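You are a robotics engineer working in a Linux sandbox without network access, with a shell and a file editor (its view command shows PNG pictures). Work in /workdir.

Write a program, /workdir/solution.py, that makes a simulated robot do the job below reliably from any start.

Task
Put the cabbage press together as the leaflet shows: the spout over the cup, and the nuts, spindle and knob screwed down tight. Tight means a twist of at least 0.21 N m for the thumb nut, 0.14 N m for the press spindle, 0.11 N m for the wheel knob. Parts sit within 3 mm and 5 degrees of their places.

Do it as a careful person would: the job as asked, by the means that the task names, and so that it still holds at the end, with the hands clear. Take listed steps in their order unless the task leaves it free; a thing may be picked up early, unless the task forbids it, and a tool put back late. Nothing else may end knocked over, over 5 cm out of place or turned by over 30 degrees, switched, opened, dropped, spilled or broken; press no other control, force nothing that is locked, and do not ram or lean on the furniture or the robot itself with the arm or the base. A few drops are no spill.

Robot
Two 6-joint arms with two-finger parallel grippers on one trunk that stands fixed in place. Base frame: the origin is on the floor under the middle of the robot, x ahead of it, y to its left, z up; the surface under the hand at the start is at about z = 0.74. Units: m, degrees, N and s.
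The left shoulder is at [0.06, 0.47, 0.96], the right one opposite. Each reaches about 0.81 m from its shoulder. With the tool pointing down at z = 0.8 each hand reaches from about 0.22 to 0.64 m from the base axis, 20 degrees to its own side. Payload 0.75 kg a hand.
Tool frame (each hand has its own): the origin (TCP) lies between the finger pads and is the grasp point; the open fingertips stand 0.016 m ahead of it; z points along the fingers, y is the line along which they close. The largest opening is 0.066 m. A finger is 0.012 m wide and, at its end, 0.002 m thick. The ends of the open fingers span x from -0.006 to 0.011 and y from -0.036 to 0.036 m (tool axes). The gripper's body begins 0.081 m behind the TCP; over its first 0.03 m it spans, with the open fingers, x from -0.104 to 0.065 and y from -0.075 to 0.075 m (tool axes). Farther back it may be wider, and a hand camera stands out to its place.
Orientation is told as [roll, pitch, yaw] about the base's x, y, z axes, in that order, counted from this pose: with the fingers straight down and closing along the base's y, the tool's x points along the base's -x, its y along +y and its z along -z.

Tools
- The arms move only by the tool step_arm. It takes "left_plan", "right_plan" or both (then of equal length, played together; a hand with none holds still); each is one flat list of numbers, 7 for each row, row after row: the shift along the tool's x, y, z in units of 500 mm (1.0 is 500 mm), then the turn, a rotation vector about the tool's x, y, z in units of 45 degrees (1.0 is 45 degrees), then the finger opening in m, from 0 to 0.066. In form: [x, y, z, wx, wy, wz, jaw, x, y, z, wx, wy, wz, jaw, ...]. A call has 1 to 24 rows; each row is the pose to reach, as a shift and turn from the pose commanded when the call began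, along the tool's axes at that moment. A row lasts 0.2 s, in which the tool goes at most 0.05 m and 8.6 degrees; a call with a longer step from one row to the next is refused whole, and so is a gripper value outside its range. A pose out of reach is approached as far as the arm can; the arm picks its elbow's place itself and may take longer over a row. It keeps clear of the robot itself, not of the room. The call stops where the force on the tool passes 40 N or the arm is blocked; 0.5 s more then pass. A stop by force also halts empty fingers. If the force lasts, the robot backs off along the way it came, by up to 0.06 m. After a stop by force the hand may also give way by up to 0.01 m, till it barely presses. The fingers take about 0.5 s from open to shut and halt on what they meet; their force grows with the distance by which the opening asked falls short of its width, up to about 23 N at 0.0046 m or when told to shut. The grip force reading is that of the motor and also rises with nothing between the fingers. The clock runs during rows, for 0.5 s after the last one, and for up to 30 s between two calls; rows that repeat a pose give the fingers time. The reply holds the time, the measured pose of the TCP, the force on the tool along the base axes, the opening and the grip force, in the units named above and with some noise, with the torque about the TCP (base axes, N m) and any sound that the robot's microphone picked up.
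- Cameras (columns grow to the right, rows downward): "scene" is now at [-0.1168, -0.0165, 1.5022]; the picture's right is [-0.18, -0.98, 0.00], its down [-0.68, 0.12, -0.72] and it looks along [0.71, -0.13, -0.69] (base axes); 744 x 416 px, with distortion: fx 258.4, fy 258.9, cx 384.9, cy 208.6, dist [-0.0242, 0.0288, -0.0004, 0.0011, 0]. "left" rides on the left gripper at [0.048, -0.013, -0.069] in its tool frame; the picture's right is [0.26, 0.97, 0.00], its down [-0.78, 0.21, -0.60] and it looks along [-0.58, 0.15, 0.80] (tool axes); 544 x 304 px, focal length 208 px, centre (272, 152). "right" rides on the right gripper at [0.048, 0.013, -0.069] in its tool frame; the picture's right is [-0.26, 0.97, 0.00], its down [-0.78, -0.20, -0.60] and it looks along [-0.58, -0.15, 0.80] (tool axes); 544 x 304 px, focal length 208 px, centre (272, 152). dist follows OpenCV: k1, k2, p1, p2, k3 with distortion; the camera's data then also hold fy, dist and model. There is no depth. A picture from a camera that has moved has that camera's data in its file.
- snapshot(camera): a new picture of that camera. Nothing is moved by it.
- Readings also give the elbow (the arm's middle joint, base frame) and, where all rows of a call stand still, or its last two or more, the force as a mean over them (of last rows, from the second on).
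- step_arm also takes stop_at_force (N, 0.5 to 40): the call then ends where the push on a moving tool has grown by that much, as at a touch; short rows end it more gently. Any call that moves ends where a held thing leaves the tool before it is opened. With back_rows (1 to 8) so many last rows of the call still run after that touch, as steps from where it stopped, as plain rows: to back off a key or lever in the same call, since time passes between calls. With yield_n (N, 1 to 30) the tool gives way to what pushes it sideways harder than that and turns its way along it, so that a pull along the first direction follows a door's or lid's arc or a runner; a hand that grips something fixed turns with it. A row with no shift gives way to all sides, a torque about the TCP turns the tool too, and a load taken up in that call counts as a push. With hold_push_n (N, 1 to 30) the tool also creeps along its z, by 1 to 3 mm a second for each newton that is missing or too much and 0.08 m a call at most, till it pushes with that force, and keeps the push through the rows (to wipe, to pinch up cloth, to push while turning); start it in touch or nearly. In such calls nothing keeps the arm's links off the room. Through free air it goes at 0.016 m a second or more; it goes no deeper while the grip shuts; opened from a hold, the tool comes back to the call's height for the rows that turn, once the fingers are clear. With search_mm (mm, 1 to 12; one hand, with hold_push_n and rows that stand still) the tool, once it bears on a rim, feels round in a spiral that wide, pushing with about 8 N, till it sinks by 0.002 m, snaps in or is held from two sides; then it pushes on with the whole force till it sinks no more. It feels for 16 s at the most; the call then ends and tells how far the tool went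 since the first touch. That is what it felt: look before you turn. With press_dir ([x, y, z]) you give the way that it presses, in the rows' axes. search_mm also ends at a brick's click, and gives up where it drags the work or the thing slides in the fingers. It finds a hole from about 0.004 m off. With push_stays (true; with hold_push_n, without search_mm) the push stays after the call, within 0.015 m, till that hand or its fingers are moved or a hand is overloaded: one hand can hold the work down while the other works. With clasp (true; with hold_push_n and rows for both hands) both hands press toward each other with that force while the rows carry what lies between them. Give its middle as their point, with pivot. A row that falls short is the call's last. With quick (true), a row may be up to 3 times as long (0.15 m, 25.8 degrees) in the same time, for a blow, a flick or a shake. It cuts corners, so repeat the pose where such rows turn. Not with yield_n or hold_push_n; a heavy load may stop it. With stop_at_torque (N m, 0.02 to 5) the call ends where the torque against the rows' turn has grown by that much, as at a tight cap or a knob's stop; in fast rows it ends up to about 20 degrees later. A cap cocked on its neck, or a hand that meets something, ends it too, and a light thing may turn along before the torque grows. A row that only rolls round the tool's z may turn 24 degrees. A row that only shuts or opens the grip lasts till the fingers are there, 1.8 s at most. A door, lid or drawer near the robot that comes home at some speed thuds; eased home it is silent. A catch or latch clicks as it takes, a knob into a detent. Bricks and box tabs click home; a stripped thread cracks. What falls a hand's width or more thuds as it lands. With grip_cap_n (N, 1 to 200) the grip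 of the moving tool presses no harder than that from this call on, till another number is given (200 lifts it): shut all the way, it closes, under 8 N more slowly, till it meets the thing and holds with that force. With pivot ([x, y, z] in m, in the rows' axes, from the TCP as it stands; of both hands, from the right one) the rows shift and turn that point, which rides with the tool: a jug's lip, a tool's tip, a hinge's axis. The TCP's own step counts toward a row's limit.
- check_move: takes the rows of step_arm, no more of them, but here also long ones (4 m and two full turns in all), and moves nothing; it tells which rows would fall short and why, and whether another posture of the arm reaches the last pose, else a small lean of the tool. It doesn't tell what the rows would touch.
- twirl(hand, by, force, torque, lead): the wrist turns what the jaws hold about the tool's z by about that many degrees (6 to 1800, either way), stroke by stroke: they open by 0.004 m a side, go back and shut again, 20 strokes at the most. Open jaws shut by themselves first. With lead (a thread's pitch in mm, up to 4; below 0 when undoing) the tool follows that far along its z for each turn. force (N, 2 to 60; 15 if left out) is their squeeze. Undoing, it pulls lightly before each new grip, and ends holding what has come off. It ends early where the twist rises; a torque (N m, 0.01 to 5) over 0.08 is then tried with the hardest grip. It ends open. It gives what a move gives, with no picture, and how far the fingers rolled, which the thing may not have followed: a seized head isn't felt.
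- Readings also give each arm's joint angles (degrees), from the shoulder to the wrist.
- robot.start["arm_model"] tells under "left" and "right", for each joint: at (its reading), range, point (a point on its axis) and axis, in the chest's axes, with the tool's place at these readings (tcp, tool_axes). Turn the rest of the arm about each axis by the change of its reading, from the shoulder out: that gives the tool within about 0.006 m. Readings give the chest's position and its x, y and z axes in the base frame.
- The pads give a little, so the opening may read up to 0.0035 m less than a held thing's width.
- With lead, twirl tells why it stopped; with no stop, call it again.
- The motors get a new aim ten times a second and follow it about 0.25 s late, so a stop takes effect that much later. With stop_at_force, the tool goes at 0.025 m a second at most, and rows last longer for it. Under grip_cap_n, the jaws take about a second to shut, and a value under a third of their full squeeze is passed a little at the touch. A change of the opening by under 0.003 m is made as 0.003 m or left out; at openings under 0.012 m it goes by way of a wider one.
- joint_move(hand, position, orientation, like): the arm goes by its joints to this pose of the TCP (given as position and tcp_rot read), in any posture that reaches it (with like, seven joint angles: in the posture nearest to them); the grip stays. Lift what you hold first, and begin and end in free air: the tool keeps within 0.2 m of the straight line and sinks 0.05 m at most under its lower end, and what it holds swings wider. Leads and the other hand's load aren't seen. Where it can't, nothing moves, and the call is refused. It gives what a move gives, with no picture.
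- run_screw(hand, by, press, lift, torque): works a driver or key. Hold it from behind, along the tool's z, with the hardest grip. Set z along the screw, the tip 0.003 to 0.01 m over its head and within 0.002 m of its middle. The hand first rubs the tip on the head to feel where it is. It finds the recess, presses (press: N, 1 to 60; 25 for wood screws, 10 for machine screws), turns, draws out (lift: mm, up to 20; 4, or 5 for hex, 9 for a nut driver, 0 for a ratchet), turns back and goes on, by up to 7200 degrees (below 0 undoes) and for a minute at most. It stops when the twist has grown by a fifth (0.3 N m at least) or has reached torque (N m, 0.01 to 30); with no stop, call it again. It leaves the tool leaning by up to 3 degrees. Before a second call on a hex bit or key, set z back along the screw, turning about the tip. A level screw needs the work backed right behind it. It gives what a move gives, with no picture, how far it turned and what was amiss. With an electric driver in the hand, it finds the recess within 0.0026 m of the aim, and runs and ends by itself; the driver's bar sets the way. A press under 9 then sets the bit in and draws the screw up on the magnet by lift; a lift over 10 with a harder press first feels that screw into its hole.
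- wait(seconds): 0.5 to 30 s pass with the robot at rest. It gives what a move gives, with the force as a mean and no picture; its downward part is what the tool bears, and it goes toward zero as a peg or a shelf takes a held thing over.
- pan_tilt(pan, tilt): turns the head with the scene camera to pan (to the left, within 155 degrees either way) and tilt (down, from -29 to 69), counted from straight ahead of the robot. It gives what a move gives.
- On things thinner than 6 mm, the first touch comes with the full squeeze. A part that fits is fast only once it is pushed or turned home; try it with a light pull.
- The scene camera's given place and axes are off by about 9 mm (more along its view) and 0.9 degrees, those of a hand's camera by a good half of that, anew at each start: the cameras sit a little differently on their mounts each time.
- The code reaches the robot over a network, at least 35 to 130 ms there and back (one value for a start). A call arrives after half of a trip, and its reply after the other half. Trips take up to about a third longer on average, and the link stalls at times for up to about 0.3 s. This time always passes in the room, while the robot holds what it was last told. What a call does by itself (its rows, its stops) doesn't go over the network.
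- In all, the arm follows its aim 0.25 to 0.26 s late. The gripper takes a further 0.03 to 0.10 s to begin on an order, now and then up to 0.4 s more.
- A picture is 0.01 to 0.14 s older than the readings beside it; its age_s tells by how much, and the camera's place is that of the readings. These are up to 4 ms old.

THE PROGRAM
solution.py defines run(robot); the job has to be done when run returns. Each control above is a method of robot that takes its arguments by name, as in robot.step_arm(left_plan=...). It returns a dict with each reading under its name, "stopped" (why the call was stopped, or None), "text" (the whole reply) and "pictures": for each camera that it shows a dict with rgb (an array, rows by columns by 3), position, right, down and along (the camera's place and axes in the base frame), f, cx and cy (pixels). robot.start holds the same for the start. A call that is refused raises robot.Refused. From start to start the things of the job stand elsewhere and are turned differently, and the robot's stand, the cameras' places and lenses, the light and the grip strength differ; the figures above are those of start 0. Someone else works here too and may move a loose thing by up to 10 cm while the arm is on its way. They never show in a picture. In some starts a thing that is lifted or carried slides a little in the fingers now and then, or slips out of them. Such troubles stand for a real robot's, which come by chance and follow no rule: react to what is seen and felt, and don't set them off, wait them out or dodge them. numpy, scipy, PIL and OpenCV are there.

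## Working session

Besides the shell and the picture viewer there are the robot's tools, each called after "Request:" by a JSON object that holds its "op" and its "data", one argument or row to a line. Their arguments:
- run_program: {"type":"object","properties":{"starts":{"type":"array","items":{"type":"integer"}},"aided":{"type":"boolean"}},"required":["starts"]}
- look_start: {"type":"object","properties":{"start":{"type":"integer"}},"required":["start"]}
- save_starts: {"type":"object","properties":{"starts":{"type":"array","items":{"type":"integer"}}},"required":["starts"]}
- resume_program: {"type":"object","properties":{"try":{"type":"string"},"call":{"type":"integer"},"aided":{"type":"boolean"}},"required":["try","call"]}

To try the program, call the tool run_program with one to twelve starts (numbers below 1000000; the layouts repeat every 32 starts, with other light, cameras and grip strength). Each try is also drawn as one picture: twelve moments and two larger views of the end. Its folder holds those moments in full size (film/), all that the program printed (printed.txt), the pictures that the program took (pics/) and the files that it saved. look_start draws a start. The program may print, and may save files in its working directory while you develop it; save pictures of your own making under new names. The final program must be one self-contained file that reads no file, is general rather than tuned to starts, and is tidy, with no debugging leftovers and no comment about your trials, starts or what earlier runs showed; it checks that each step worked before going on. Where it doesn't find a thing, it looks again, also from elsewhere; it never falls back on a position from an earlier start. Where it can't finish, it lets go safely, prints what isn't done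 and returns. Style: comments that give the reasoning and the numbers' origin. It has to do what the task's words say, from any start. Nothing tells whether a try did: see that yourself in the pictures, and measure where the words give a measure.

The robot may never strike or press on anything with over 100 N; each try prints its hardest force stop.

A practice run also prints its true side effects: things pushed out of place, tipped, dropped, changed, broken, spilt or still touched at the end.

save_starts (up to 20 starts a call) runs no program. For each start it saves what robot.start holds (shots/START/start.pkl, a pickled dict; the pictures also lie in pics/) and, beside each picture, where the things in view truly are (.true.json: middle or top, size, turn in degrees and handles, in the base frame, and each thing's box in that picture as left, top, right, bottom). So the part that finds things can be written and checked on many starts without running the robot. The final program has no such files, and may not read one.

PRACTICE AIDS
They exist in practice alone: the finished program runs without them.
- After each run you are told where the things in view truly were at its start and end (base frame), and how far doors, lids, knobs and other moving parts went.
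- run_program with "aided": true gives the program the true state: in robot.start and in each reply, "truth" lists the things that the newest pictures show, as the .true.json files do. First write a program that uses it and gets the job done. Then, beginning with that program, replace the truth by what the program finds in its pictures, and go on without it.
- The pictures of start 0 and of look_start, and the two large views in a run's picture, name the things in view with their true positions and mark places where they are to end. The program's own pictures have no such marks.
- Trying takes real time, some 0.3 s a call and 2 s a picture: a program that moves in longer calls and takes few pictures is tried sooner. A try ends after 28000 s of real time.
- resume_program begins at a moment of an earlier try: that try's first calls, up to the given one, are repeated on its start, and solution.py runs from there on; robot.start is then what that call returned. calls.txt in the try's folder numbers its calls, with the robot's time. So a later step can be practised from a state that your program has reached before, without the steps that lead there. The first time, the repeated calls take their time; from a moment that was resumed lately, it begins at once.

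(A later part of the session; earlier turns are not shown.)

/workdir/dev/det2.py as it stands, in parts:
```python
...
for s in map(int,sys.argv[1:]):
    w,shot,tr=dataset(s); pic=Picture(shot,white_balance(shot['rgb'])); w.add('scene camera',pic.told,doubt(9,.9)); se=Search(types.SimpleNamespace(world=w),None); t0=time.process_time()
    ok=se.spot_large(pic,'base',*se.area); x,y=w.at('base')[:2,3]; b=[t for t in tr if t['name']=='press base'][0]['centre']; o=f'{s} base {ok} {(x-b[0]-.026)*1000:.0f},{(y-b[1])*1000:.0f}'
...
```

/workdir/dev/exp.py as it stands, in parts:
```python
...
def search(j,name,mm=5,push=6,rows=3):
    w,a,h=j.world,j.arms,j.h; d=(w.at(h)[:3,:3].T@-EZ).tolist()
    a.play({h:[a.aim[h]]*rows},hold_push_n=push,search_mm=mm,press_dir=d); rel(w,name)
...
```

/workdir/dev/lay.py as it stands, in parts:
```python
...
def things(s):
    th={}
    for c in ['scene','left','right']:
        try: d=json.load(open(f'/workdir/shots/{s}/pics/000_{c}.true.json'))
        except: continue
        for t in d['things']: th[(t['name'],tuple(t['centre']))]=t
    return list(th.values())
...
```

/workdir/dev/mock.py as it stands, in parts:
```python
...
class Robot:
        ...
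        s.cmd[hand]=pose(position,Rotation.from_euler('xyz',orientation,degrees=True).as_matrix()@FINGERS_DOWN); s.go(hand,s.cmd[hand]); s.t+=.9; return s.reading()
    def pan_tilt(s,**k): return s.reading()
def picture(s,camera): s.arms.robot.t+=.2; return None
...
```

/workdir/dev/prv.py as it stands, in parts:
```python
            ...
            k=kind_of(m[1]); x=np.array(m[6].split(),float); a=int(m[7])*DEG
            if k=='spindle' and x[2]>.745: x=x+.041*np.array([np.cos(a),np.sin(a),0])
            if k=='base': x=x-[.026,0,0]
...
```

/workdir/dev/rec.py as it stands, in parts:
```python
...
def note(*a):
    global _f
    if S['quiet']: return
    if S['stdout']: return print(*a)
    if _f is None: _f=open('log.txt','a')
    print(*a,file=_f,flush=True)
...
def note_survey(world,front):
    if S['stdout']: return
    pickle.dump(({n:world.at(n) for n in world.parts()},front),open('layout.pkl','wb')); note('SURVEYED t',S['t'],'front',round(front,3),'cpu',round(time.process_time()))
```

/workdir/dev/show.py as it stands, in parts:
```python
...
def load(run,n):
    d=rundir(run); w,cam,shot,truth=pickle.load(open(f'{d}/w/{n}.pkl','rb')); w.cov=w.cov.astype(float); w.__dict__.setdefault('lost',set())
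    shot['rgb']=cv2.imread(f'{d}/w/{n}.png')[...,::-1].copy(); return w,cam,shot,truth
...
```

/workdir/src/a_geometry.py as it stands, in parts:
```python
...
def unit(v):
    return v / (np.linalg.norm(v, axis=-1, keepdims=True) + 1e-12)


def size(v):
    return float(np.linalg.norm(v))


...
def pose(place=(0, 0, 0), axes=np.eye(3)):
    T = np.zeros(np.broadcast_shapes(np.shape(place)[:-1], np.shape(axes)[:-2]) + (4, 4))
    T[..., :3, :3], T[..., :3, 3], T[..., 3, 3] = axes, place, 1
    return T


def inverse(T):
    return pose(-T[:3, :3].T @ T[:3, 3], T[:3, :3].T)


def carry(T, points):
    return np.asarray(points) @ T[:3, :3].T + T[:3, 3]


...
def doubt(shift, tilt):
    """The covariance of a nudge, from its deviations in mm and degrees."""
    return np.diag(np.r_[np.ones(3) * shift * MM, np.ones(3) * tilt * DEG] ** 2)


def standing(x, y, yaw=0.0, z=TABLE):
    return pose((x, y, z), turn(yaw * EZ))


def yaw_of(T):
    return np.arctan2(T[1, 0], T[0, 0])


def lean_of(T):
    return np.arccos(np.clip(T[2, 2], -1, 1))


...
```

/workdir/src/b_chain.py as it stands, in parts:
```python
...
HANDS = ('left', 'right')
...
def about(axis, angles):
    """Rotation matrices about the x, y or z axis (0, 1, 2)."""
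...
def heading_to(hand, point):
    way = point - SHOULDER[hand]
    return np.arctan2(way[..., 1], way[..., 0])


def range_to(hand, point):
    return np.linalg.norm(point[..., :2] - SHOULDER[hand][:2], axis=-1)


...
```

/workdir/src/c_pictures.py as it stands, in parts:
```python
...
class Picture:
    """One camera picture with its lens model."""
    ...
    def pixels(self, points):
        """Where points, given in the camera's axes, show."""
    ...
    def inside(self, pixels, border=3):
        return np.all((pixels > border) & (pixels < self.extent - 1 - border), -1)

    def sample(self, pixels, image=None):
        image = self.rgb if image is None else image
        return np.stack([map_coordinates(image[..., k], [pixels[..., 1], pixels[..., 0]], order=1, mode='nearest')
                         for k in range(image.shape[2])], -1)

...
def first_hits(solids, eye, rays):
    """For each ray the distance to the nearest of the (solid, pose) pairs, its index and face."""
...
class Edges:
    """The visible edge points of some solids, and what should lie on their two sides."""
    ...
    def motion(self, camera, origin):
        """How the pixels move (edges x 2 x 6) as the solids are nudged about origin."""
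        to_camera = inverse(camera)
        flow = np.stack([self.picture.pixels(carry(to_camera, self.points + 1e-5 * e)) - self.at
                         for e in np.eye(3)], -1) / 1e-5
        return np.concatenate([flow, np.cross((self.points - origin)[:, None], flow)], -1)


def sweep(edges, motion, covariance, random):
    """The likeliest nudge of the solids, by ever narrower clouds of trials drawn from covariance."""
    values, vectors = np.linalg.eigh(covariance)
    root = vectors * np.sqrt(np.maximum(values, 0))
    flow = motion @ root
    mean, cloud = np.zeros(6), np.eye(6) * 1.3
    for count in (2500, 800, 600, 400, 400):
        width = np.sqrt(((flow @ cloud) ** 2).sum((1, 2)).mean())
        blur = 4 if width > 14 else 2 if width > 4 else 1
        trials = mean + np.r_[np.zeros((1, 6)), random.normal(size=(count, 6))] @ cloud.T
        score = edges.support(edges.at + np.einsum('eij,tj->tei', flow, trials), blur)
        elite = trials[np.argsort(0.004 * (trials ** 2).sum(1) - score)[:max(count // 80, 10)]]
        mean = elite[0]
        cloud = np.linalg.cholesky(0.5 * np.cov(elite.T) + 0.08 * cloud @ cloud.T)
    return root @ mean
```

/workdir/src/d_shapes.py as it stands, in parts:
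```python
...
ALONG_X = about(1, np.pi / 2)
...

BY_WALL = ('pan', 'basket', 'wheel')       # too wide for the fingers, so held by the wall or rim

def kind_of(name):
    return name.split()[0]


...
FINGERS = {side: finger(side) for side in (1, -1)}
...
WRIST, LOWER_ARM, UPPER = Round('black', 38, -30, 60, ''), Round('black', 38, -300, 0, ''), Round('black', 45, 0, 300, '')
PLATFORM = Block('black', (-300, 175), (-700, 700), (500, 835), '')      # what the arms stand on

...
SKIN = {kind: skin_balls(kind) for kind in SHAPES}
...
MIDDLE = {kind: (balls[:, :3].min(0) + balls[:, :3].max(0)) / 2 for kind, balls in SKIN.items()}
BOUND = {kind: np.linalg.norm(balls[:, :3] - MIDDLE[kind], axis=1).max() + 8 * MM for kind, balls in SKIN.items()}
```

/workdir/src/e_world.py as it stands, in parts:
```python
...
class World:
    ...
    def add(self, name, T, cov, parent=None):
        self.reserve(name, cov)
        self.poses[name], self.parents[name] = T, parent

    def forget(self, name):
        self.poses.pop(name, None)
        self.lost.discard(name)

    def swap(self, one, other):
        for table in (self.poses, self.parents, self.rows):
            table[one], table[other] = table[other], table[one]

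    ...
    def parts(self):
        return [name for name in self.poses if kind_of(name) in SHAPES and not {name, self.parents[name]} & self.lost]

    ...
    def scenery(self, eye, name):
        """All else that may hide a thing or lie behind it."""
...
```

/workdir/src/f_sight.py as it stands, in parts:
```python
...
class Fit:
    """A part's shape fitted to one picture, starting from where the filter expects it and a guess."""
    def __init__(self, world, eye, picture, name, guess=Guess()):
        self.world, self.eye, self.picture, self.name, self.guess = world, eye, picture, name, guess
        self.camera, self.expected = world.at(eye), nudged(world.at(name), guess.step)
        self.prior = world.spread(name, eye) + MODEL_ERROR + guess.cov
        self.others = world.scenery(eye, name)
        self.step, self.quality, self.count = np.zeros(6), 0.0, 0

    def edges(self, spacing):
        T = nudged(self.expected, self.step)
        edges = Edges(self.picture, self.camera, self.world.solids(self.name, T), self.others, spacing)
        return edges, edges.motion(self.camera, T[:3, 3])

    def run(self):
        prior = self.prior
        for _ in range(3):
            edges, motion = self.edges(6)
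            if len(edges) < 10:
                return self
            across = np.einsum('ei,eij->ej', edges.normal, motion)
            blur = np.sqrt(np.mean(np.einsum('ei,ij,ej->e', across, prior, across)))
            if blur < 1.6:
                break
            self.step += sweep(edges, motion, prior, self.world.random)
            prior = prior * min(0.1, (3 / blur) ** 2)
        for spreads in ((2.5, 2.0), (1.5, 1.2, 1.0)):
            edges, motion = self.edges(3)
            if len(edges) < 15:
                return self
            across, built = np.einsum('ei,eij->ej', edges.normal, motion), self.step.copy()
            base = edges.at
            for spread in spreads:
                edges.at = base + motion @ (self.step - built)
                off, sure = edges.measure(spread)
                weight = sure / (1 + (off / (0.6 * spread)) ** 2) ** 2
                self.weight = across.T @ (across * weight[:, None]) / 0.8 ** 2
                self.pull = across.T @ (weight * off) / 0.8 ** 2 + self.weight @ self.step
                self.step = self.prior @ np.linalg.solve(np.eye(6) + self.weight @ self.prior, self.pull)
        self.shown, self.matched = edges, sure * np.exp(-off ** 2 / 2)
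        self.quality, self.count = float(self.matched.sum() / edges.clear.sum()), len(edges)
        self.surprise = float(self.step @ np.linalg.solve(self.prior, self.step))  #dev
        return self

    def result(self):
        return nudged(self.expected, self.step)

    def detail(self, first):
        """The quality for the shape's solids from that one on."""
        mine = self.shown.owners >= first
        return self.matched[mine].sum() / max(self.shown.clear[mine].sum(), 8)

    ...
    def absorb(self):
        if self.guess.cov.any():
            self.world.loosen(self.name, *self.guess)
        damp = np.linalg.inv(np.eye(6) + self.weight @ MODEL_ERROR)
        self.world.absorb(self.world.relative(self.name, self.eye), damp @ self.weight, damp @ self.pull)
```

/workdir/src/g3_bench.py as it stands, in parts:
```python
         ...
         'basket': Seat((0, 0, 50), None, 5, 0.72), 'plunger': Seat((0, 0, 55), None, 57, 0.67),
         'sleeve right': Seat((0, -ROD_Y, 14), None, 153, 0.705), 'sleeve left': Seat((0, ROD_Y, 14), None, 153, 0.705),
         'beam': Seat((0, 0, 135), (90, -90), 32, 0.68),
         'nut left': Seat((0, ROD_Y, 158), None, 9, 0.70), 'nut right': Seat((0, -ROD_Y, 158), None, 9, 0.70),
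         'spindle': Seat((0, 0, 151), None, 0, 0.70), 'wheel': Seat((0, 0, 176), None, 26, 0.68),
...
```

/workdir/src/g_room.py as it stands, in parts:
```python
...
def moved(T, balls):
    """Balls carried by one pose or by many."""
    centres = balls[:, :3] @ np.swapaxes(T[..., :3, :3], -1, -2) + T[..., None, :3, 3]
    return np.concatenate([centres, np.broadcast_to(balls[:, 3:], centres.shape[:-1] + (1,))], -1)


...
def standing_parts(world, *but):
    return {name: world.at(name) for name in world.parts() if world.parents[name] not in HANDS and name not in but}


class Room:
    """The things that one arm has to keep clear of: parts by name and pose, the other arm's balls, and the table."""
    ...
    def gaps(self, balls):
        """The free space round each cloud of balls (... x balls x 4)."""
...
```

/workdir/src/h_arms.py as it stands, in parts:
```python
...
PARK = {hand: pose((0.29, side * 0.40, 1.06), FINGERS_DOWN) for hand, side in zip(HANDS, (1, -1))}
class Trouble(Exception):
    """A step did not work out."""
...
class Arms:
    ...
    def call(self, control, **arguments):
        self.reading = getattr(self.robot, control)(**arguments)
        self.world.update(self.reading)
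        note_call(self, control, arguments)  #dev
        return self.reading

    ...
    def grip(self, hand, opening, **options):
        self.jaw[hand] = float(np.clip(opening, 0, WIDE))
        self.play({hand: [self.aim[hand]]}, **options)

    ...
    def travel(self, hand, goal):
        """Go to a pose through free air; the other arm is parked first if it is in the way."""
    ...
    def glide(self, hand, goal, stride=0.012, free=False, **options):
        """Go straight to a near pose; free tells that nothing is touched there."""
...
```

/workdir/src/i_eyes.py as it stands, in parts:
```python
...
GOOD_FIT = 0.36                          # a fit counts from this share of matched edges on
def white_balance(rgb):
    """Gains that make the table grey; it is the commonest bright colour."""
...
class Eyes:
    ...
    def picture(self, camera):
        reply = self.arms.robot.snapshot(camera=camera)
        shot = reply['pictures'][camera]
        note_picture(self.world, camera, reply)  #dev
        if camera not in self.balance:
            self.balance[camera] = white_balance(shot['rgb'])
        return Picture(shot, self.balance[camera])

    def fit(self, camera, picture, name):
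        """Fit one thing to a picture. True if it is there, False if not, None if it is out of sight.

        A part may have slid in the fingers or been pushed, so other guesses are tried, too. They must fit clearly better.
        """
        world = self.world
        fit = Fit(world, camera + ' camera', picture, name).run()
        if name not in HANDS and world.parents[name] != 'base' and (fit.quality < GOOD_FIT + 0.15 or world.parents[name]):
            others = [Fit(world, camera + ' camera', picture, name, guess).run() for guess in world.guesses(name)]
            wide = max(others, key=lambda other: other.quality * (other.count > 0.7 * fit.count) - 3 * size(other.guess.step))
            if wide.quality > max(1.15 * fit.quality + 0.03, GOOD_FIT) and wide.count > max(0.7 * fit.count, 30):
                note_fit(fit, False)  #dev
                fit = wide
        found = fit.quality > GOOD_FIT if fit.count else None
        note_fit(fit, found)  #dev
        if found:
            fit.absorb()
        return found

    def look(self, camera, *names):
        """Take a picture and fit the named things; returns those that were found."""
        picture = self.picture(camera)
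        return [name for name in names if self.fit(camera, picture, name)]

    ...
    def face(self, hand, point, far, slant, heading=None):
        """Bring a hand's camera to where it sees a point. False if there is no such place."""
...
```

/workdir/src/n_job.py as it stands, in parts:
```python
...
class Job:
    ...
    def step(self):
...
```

```bash
cd /workdir; cp -r src bak/c9_src; python3 - <<'E'
import re
def sub(f,a,b,n=1):
    s=open('src/'+f).read(); assert s.count(a)>=1,(f,a); assert n!=1 or s.count(a)==1,(f,a,s.count(a)); open('src/'+f,'w').write(s.replace(a,b))
sub('d_shapes.py',"(500, 835), '')      # what the arms stand on","(740, 835), '')      # what the arms stand on, from the table's height up")
sub('d_shapes.py',"""BY_WALL = (""","""DETAIL = dict(board=1, pan=3, wheel=2, beam=1)       # from this solid on, a shape tells what its outline cannot: socket, spout, spokes, holes
BY_WALL = (""")
sub('f_sight.py',"""        self.others = world.scenery(eye, name)
""","""        self.shape, self.others = world.solids(name, np.eye(4)), world.scenery(eye, name)
""")
sub('f_sight.py',"self.world.solids(self.name, T), self.others","[(solid, T @ P) for solid, P in self.shape], self.others")
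sub('f_sight.py',"""        prior = self.prior
        for _ in range(3):""","""        prior, self.step = self.prior, np.zeros(6)
        for _ in range(3):""")
sub('f_sight.py',"""            prior = prior * min(0.1, (3 / blur) ** 2)
        for spreads""","""            prior = prior * min(0.1, (3 / blur) ** 2)
        return self.refine(self.step)

    def refine(self, step):
        \"\"\"Draw the edges from that step onto the nearest ones of the picture.\"\"\"
        self.step = step
        for spreads""")
sub('f_sight.py',"""        self.surprise =""","""        if self.name == 'beam' and (edges.owners > 0).sum() > 12:          # its long edges match wherever it lies along them
            self.quality = min(self.quality, 0.25 + self.detail())
        self.surprise =""")
sub('f_sight.py',"""    def detail(self, first):
        \"\"\"The quality for the shape's solids from that one on.\"\"\"
        mine = self.shown.owners >= first""","""    def detail(self):
        \"\"\"The quality for the shape's details alone.\"\"\"
        mine = self.shown.owners >= DETAIL.get(kind_of(self.name), 0)""")
sub('i_eyes.py','''"""Fit one thing to a picture. True if it is there, False if not, None if it is out of sight.''','''"""Fit one thing to a picture: the fit's quality if it is there, 0 if not, None if it is out of sight.''')
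sub('i_eyes.py',"found = fit.quality > GOOD_FIT if fit.count else None","found = fit.quality * (fit.quality > GOOD_FIT) if fit.count else None")
E
cat > src/m_search.py <<'E'
from k_screws import *

# ----------------------------------------------------------------------------
# Finding things. The scene camera sees the whole kit but only at 4 mm a pixel, so it gives leads;
# a part counts as found once the hands' cameras have seen it from near, and from two sides.
# ----------------------------------------------------------------------------

Lead = namedtuple('Lead', 'score name pose')
ON_BOARD = {'sleeve left': (-60, 0, 11.3), 'sleeve right': (-5, 0, 11.3), 'spindle': (55, 0, 1)}     # pegs and socket, in mm
# Large things first: what they cover is then ruled out for the small ones.
SEARCH_ORDER = ('board', 'basket', 'pan', 'beam', 'plunger', 'wheel', 'sleeve left', 'sleeve right',
                'cup', 'knob', 'spindle', 'nut left', 'nut right')
BRASS = ('spindle', 'nut left', 'nut right')         # from afar these look alike
CELL = 0.1                               # within a square this wide a part looks the same but for a shift
SURE_FIT, FAIR_FIT = 0.62, 0.5           # a near view of a part mostly fits better than the first, a look-alike worse


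def rests(kind):
    """The poses at the origin in which a part may lie, as far as they look different."""
    yaws = dict(base=range(-30, 31, 10), leaflet=range(-12, 13, 4), beam=range(0, 180, 10), board=range(0, 360, 10),
                spindle=range(0, 360, 20), sleeve=range(0, 180, 10)).get(kind, [0])
    rest = dict(spindle=pose((-0.047, 0, TABLE + 0.01), about(1, 85 * DEG)),
                sleeve=pose((-0.06, 0, TABLE + 0.01), ALONG_X)).get(kind, standing(0, 0))
    return [pose(axes=about(2, yaw * DEG)) @ rest for yaw in yaws]


def middle_of(name, T):
    return carry(T, MIDDLE[kind_of(name)])


def squares(low, high):
    return [(x, y, 0) for x in np.arange(low[0], high[0], CELL) + CELL / 2 for y in np.arange(low[1], high[1], CELL) + CELL / 2]


class Search:
    def __init__(self, arms, eyes):
        self.arms, self.eyes, self.world = arms, eyes, arms.world
        self.area = (0.25, -0.3), (0.75, 0.4)            # at first, all that both arms might reach
        self.seen_once, self.looks = {}, 0               # the line of sight to each part that only one picture has shown

    def scan(self, camera, picture, name, spots, width=CELL, poses=None):
        """Where the picture looks most like a part, within squares round some spots: leads, the best first."""
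        world, kind, eye = self.world, kind_of(name), self.world.at(camera + ' camera')
        poses, leads = rests(kind) if poses is None else poses, []
        fingers = world.solids(camera) if camera in HANDS else ()
        for spot in spots:
            # Edges are blurred by as much as the steps between the trial poses move them.
            pixel = size(eye[:3, 3] - spot - TABLE * EZ) / picture.focal[0]
            blur = 2 ** int(np.clip(np.rint(np.log2((7 if BOUND[kind] > 0.08 and len(poses) > 1 else 3.5) * MM / pixel)), 0, 2))
            steps = np.arange(-width / 2, width / 2, pixel * (0.8 * blur + 0.4))
            shifts = np.stack(np.meshgrid(steps, steps, 0), -1).reshape(-1, 3)
            for T in (shifted(T, spot) for T in poses):
                edges = Edges(picture, eye, world.solids(name, T), fingers, 3 * blur)
                if len(edges) >= 8:
                    at = edges.at + np.einsum('eij,tj->tei', edges.motion(eye, T[:3, 3])[..., :3], shifts)
                    colours = edges.colours(at) ** 0.7
                    likely = np.argsort(-colours)[:len(shifts) if len(poses) == 1 else 80]
                    scores = colours[likely] * edges.support(at[likely], blur) * min(1, len(edges) / 15)
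                    leads += [Lead(scores[k], name, shifted(T, shifts[likely[k]])) for k in np.argsort(-scores)[:10]]
        distinct = []
        for lead in sorted(leads, key=lambda lead: -lead.score):
            if len(distinct) < 10 and all(np.abs(lead.pose - other.pose)[:3].max(0) @ (0, 0, 0.02, 1) > 0.02
                                          or lead.pose[:3, 0] @ other.pose[:3, 0] < 0 for other in distinct):
                distinct.append(lead)
        return [lead for lead in distinct if lead.score > 0.1 and self.vacant(lead.name, lead.pose)]

    def vacant(self, name, T):
        """Whether no other thing is known to fill the place of a part at that pose."""
        others = standing_parts(self.world, name, *['board'] * (name in ON_BOARD and lean_of(T) < 20 * DEG))
        skin = moved(T, SKIN[kind_of(name)] * [1, 1, 1, 0])
        return np.mean(Room(self.world, None, others, floor=False).gaps(skin[:, None]) < 3 * MM) < 0.3

    def shown(self, camera, picture, name, T):
        """The share of a part at that pose that is in the picture and not hidden by other things."""
        eye, skin = self.world.at(camera + ' camera'), SKIN[kind_of(name)]
        points = carry(T, skin[::1 + len(skin) // 60, :3])
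        depth = first_hits(self.world.scenery(camera + ' camera', name), eye[:3, 3], unit(points - eye[:3, 3]))[0]
        free = depth > np.linalg.norm(points - eye[:3, 3], axis=1) - 0.012
        return np.mean(free & picture.inside(picture.pixels(carry(inverse(eye), points))))

    def sight(self, camera, name):
        return middle_of(name, self.world.at(name)) - self.world.at(camera + ' camera')[:3, 3]

    def spun(self, camera, picture, name, T):
        """A round part's pose with the yaw at which its spout or spokes show best."""
        def support(T):
            solids, first = self.world.solids(name, T), DETAIL[name]
            edges = Edges(picture, self.world.at(camera + ' camera'), solids[first:], solids[:first], 2)
            return edges.support(edges.at, 1) * len(edges) / (len(edges) + 8) if len(edges) else 0
        return max((T @ pose(axes=about(2, yaw * DEG)) for yaw in np.arange(0, 360 if name == 'pan' else 120, 2)), key=support)

    def prove(self, camera, picture, name, poses):
        """Fit a part from each of these poses; if the best fit is good, the part is taken to be there."""
        world, kind, trials = self.world, kind_of(name), []

        def fit_from(T):
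            askew = name == 'spindle' and lean_of(T) > 20 * DEG          # it may rock, or lie on another part
            world.add(name, T, doubt(np.array([4, 4, 3 if askew else 0.3]), np.array([7, 7, 7] if askew else [0.2, 0.2, 4])))
            return Fit(world, camera + ' camera', picture, name).run()

        for T in poses:
            fit = fit_from(T)
            if fit.count and kind in ('pan', 'wheel'):
                fit = fit_from(self.spun(camera, picture, name, fit.result()))
            if fit.count and fit.colours() > 0.12 and self.vacant(name, fit.result()):
                trials.append((min(fit.quality, 0.2 + fit.detail()), fit))
                note(f'        prove {name}: q={fit.quality:.2f} d={trials[-1][0]:.2f} c={fit.colours():.2f} n={fit.count}', middle_of(name, fit.result()), round(yaw_of(fit.result()) / DEG))  #dev
        worth, fit = max(trials, key=lambda trial: trial[0], default=(0, None))
        if worth < (SURE_FIT if camera in HANDS and self.looks < 20 else FAIR_FIT):
            return False
        fit_from(fit.expected)
        fit.absorb()
        world.lost.discard(name)
        if camera in HANDS:
            self.seen_once[name] = unit(self.sight(camera, name))
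        return True

    def leads(self, camera, picture, name):
        """The best leads to a part in one picture. Sleeves are sought off the board only once that is found."""
        eye, sleeve = inverse(self.world.at(camera + ' camera')), kind_of(name) == 'sleeve'
        spots = [spot for spot in squares(*self.area) if picture.inside(picture.pixels(carry(eye, spot + TABLE * EZ)), -15)]
        if sleeve and ('board' in self.world.lost or self.looks < 12):
            return []
        leads = self.scan(camera, picture, name, spots) + (self.scan(camera, picture, name, spots, poses=[standing(0, 0)]) if sleeve else [])
        return sorted(leads, key=lambda lead: -lead.score)[:3 if name in BRASS else 2]

    def follow(self, camera, picture, lead):
        """Search the picture closely round a lead."""
        upright = lean_of(lead.pose) < 20 * DEG and kind_of(lead.name) == 'sleeve'
        spot = middle_of(lead.name, lead.pose) if lead.name in ON_BOARD else lead.pose[:3, 3]
        for name in BRASS if lead.name in BRASS else [lead.name]:
            if name in self.world.lost:
                near = self.scan(camera, picture, name, [spot * [1, 1, 0]], 0.08 if name == 'beam' else 0.04, [standing(0, 0)] if upright else None)
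                self.prove(camera, picture, name, [lead.pose for lead in near[:3]])

    def board_leads(self):
        """The board's pegs and its socket, for the lost parts that belong there."""
        world = self.world
        return [Lead(1, name, world.at('board') @ pose(np.multiply(ON_BOARD[spot], MM)))
                for name in ON_BOARD if name in world.lost and 'board' not in world.lost
                for spot in ON_BOARD if kind_of(spot) == kind_of(name)]

    def visit(self, point, aside=0.0):
        """A near picture of a point, by the hand that gets there best: (hand, picture), or None.

        The first looks come from above or, for a second view, from that far aside; later ones from anywhere.
        """
        self.looks += 1
        for hand in sorted(HANDS, key=lambda hand: range_to(hand, point)):
            slant, heading = (35, heading_to(hand, point) + aside) if aside else (15, None)
            if self.looks > 16:
                slant, heading = self.world.random.uniform((10, -np.pi), (40, np.pi))
            if self.eyes.face(hand, point, 0.26, slant * DEG, heading):
                return hand, self.eyes.picture(hand)
        return None

    def confirm(self, camera, picture, wanted=None):
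        """Fit the known parts. One that was seen only once is confirmed by a view from another side, or lost again."""
        for name in standing_parts(self.world, 'leaflet'):
            quality, sight = self.eyes.fit(camera, picture, name), self.sight(camera, name)
            if name in self.seen_once and (name == wanted or unit(sight) @ self.seen_once[name] < np.cos(20 * DEG)):
                plain = size(sight) < 0.4 and self.shown(camera, picture, name, self.world.at(name)) > 0.7
                if plain and not quality:
                    note('   REFUTED', name)  #dev
                    self.world.lost.add(name)
                if name == wanted or plain and not 0 < (quality or 0) < FAIR_FIT:
                    del self.seen_once[name]

    def find(self, overview):
        """Find all lost parts: by the leads, and when those run out by looking over the table square by square."""
        world, (low, high) = self.world, self.area
        self.looks, self.seen_once, board_looks = 0, {}, 0
        leads = [lead for name in SEARCH_ORDER if name in world.lost for lead in self.leads('scene', overview, name)]
        rounds = [np.array((x, y, TABLE)) for _ in range(2) for x in np.linspace(low[0] + 0.08, high[0] - 0.06, 3)
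                  for y in np.linspace(low[1] + 0.08, high[1] - 0.08, 5)]
        while world.lost or self.seen_once:
            due = [lead for lead in leads if lead.name in world.lost and self.vacant(lead.name, lead.pose)]
            note('LEADS', [(lead.name, round(float(lead.score), 2), *lead.pose[:2, 3].round(2).tolist()) for lead in due], world.lost, list(self.seen_once))  #dev
            target = wanted = None
            if self.looks > 80 or not (due or rounds or self.seen_once):
                raise Trouble('not found: the ' + ', the '.join(sorted(world.lost)))
            if self.board_leads() and board_looks < 2 and not due:
                board_looks += 1
                view = self.visit(world.at('board')[:3, 3] + 0.05 * EZ, (-1) ** board_looks * 50 * DEG)
            elif due:
                target = due[0]
                leads = [lead for lead in leads if lead is not target]
                view = self.visit(middle_of(target.name, target.pose))
            elif self.seen_once:
                wanted = next(iter(self.seen_once))
                view = self.visit(middle_of(wanted, world.at(wanted)), (-1) ** self.looks * 50 * DEG)
            else:
                view = self.visit(rounds.pop(0))
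            if view is None:
                self.seen_once.pop(wanted, None)
                continue
            self.confirm(*view, wanted)
            for lead in due:
                if lead.name in world.lost and self.vacant(lead.name, lead.pose) and (lead is target or self.shown(*view, lead.name, lead.pose) > 0.9):
                    self.follow(*view, lead)
            for lead in self.board_leads():
                if lead.name in world.lost and self.vacant(lead.name, lead.pose) and self.shown(*view, lead.name, lead.pose) > 0.6:
                    self.prove(*view, lead.name, [lead.pose])
            for name in SEARCH_ORDER:
                if name in world.lost and not any(lead.name == name for lead in due if lead is not target):
                    for lead in self.leads(*view, name):
                        if lead.score > 0.25 and name in world.lost:
                            self.follow(*view, lead)
                            leads += [lead] * (not target or size(middle_of(name, lead.pose) - middle_of(target.name, target.pose)) > 0.02)

    def overview(self):
        """The scene camera's picture, with both arms out of its way."""
        for hand in HANDS:
            self.arms.travel(hand, PARK[hand])
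        return self.eyes.picture('scene')

    def spot_large(self, overview, name, low, high):
        """Find a thing that is large enough for the scene camera alone."""
        self.world.lost.add(name)
        return self.prove('scene', overview, name, [lead.pose for lead in self.scan('scene', overview, name, squares(low, high))[:3]])

    def find_fingers(self, hand):
        """A hand's own fingers tell how its camera is mounted.

        One picture can be matched in two ways, about 8 mm apart; pictures at several openings cannot.
        """
        fits = []
        for opening in (0.04, 0.015, WIDE):
            self.arms.grip(hand, opening)
            fits.append(Fit(self.world, hand + ' camera', self.eyes.picture(hand), hand))
        steps = {tuple(np.rint(step[:3] / (3 * MM))): step for step in (fit.run().step for fit in fits * 5)}
        best = max(steps.values(), key=lambda step: sum(fit.refine(step).quality for fit in fits))
        note('   FINGERS', hand, [((step[:3] / MM).round().tolist(), round(sum(fit.refine(step).quality for fit in fits), 2)) for step in steps.values()])  #dev
        max((fit.refine(best) for fit in fits), key=lambda fit: fit.quality).absorb()

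    def calibrate(self, hand):
        """Views of the base from all round tell an arm's joint offsets."""
        middle, seen = self.world.at('base')[:3, 3] + 0.05 * EZ, []
        for far, slant, aside in ((0.33, 35, 0), (0.27, 45, -45), (0.27, 45, 45), (0.22, 25, 0), (0.25, 60, 0)):
            if self.eyes.face(hand, middle, far, slant * DEG, heading_to(hand, middle) + aside * DEG):
                if not seen:
                    self.find_fingers(hand)
                seen.append('base' in self.eyes.look(hand, 'base', hand))
        if sum(seen) < 3:
            raise Trouble(f'the {hand} camera does not find the base')

    def front_edge(self, overview):
        """The x of the table's near edge, or of what hides it: the first line across that is an edge nearly all along."""
        base, eye = self.world.at('base')[:3, 3], inverse(self.world.at('scene camera'))
        xs, ys = np.arange(base[0] - 0.125, PLATFORM.high[0], -2 * MM), base[1] + np.linspace(-0.3, 0.3, 60)
        colours = overview.sample(overview.pixels(carry(eye, np.stack(np.meshgrid(xs, ys, TABLE, indexing='ij'), -1)[:, :, 0])))
        steps = np.percentile(np.linalg.norm(colours[3:] - colours[:-3], axis=-1) / (colours[:-3].mean(-1) + 0.1), 30, axis=1)
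        return xs[np.argmax(np.r_[steps, np.inf] > 0.2) + 2]

    def survey(self):
        """Find the whole kit; returns the x of the table's near edge."""
        world, arms = self.world, self.arms
        world.lost.update(SEARCH_ORDER)
        for hand in HANDS:
            arms.glide(hand, shifted(world.at(hand), max(PARK[hand][2, 3] - world.at(hand)[2, 3], 0.01) * EZ), 0.03, free=True)
        for pan, tilt in ((0, 50), (-10, 45), (10, 55)):
            arms.call('pan_tilt', pan=pan, tilt=tilt)
            overview = self.overview()
            world.add('scene camera', overview.told, doubt(9, 0.9))
            if self.spot_large(overview, 'base', *self.area):
                break
        else:
            raise Trouble('not found: the base')
        x, y = world.at('base')[:2, 3]
        if not self.spot_large(overview, 'leaflet', (x + 0.08, y - 0.2), (x + 0.3, y + 0.2)):
            world.forget('leaflet')
        for hand in HANDS:
            self.calibrate(hand)
        front = self.front_edge(overview)
        self.area = (front, y - 0.42), (world.at('leaflet')[0, 3] if 'leaflet' in world.poses else x + 0.25, y + 0.47)
        self.find(overview)
        for kind in ('nut', 'sleeve'):
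            if world.at(kind + ' left')[1, 3] < world.at(kind + ' right')[1, 3]:
                world.swap(kind + ' left', kind + ' right')
        note_survey(world, front)  #dev
        return front

    def update(self):
        """After a trouble: see where the press stands, and find what is no longer where it was."""
        world, overview = self.world, self.overview()
        x, y = world.at('base')[:2, 3]
        if not self.eyes.fit('scene', overview, 'base') and not self.spot_large(overview, 'base', (x - 0.15, y - 0.15), (x + 0.15, y + 0.15)):
            world.add('base', standing(x, y), doubt(np.array([10, 10, 0.3]), np.array([0.2, 0.2, 4])))
            world.lost.discard('base')
            raise Trouble('not found: the base')
        for name in standing_parts(world, 'base', 'leaflet'):
            if world.parents[name] is None and self.eyes.fit('scene', overview, name) == 0 and self.shown('scene', overview, name, world.at(name)) > 0.8:
                world.lost.add(name)
        self.find(overview)
E
sed -i 's/x=x+.041\*np.array(\[np.cos(a),np.sin(a),0\])/pass/; s/if k==.base.: x=x-\[.026,0,0\]/pass/' dev/prv.py
cat > solution.py <<'E'
import sys; sys.path[:0]=['/workdir/dev','/workdir/src']
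from rec import *
from n_job import *
def run(robot):
    try: Job(robot).search.survey()
    except Trouble as t: print(t); note('TROUBLE',t)
E
cd dev; export OMP_NUM_THREADS=1 OPENBLAS_NUM_THREADS=1; cat > t5.py <<'E'
from show import *
from m_search import *
import types
# replay of find()'s per-picture work on saved pictures
w,cam,shot,_=load('055_start135',32); pic=Picture(shot,white_balance(shot['rgb']))
arms=types.SimpleNamespace(world=w); s=Search(arms,Eyes(arms)); s.area=(0.17,-.32),(.6,.55)
print(w.lost)
s.confirm(cam,pic)
for name in SEARCH_ORDER:
    t=time.time()
    for lead in s.leads(cam,pic,name):
        if lead.score>.25 and name in w.lost: s.follow(cam,pic,lead)
    for lead in s.board_leads():
        if lead.name in w.lost and s.vacant(lead.name,lead.pose) and s.shown(cam,pic,lead.name,lead.pose)>.6: s.prove(cam,pic,lead.name,[lead.pose])
    print(name,round(time.time()-t,1))
print(w.lost,s.seen_once.keys())
E
python3 t5.py 2>&1 | sed -E 's/ +/ /g' | tr '\n' ';'
```

```text
{'beam', 'board', 'nut left', 'plunger', 'cup', 'nut right', 'wheel', 'basket', 'sleeve right', 'knob', 'pan', 'spindle', 'sleeve left'}; fit base: out of sight; prove board: q=0.63 d=0.63 c=0.71 n=159 [ 0.52 -0.126 0.757] -82; prove board: q=0.51 d=0.34 c=0.70 n=159 [ 0.52 -0.126 0.757] 98; prove board: q=0.62 d=0.62 c=0.73 n=157 [ 0.52 -0.126 0.757] -82;Traceback (most recent call last):; File "/workdir/dev/t5.py", line 14, in <module>; if lead.name in w.lost and s.vacant(lead.name,lead.pose) and s.shown(cam,pic,lead.name,lead.pose)>.6: s.prove(cam,pic,lead.name,[lead.pose]); ~~~~~~~~^^^^^^^^^^^^^^^^^^^^^; File "/workdir/src/m_search.py", line 69, in vacant; others = standing_parts(self.world, name, *['board'] * (name in ON_BOARD and lean_of(T) < 20 * DEG)); ~~~~~~~~~~^~~~~~~~~~~~~~~~~~~~~~~~~~~~~~~~~~~~~~~~~~~~~~;TypeError: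 can't multiply sequence by non-int of type 'numpy.bool';
```

```bash
cd /workdir; ls; wc -l src/*.py; cat solution.py
```

```text
bak
crop.py
dev
geo.pkl
kin0.py
lst.py
mounts.pkl
pics
runs
shots
solution.py
src
start0
v
views.pkl
   214 src/a_geometry.py
    84 src/b_chain.py
   206 src/c_pictures.py
    89 src/d_shapes.py
   160 src/e_world.py
    75 src/f_sight.py
   138 src/g2_plans.py
   240 src/g3_bench.py
    64 src/g_room.py
   263 src/h_arms.py
    75 src/i_eyes.py
   198 src/j_skills.py
   113 src/k_screws.py
   294 src/m_search.py
   124 src/n_job.py
  2337 total
import sys; sys.path[:0]=['/workdir/dev','/workdir/src']
from rec import *
from n_job import *
def run(robot):
    try: Job(robot).search.survey()
    except Trouble as t: print(t); note('TROUBLE',t)
```

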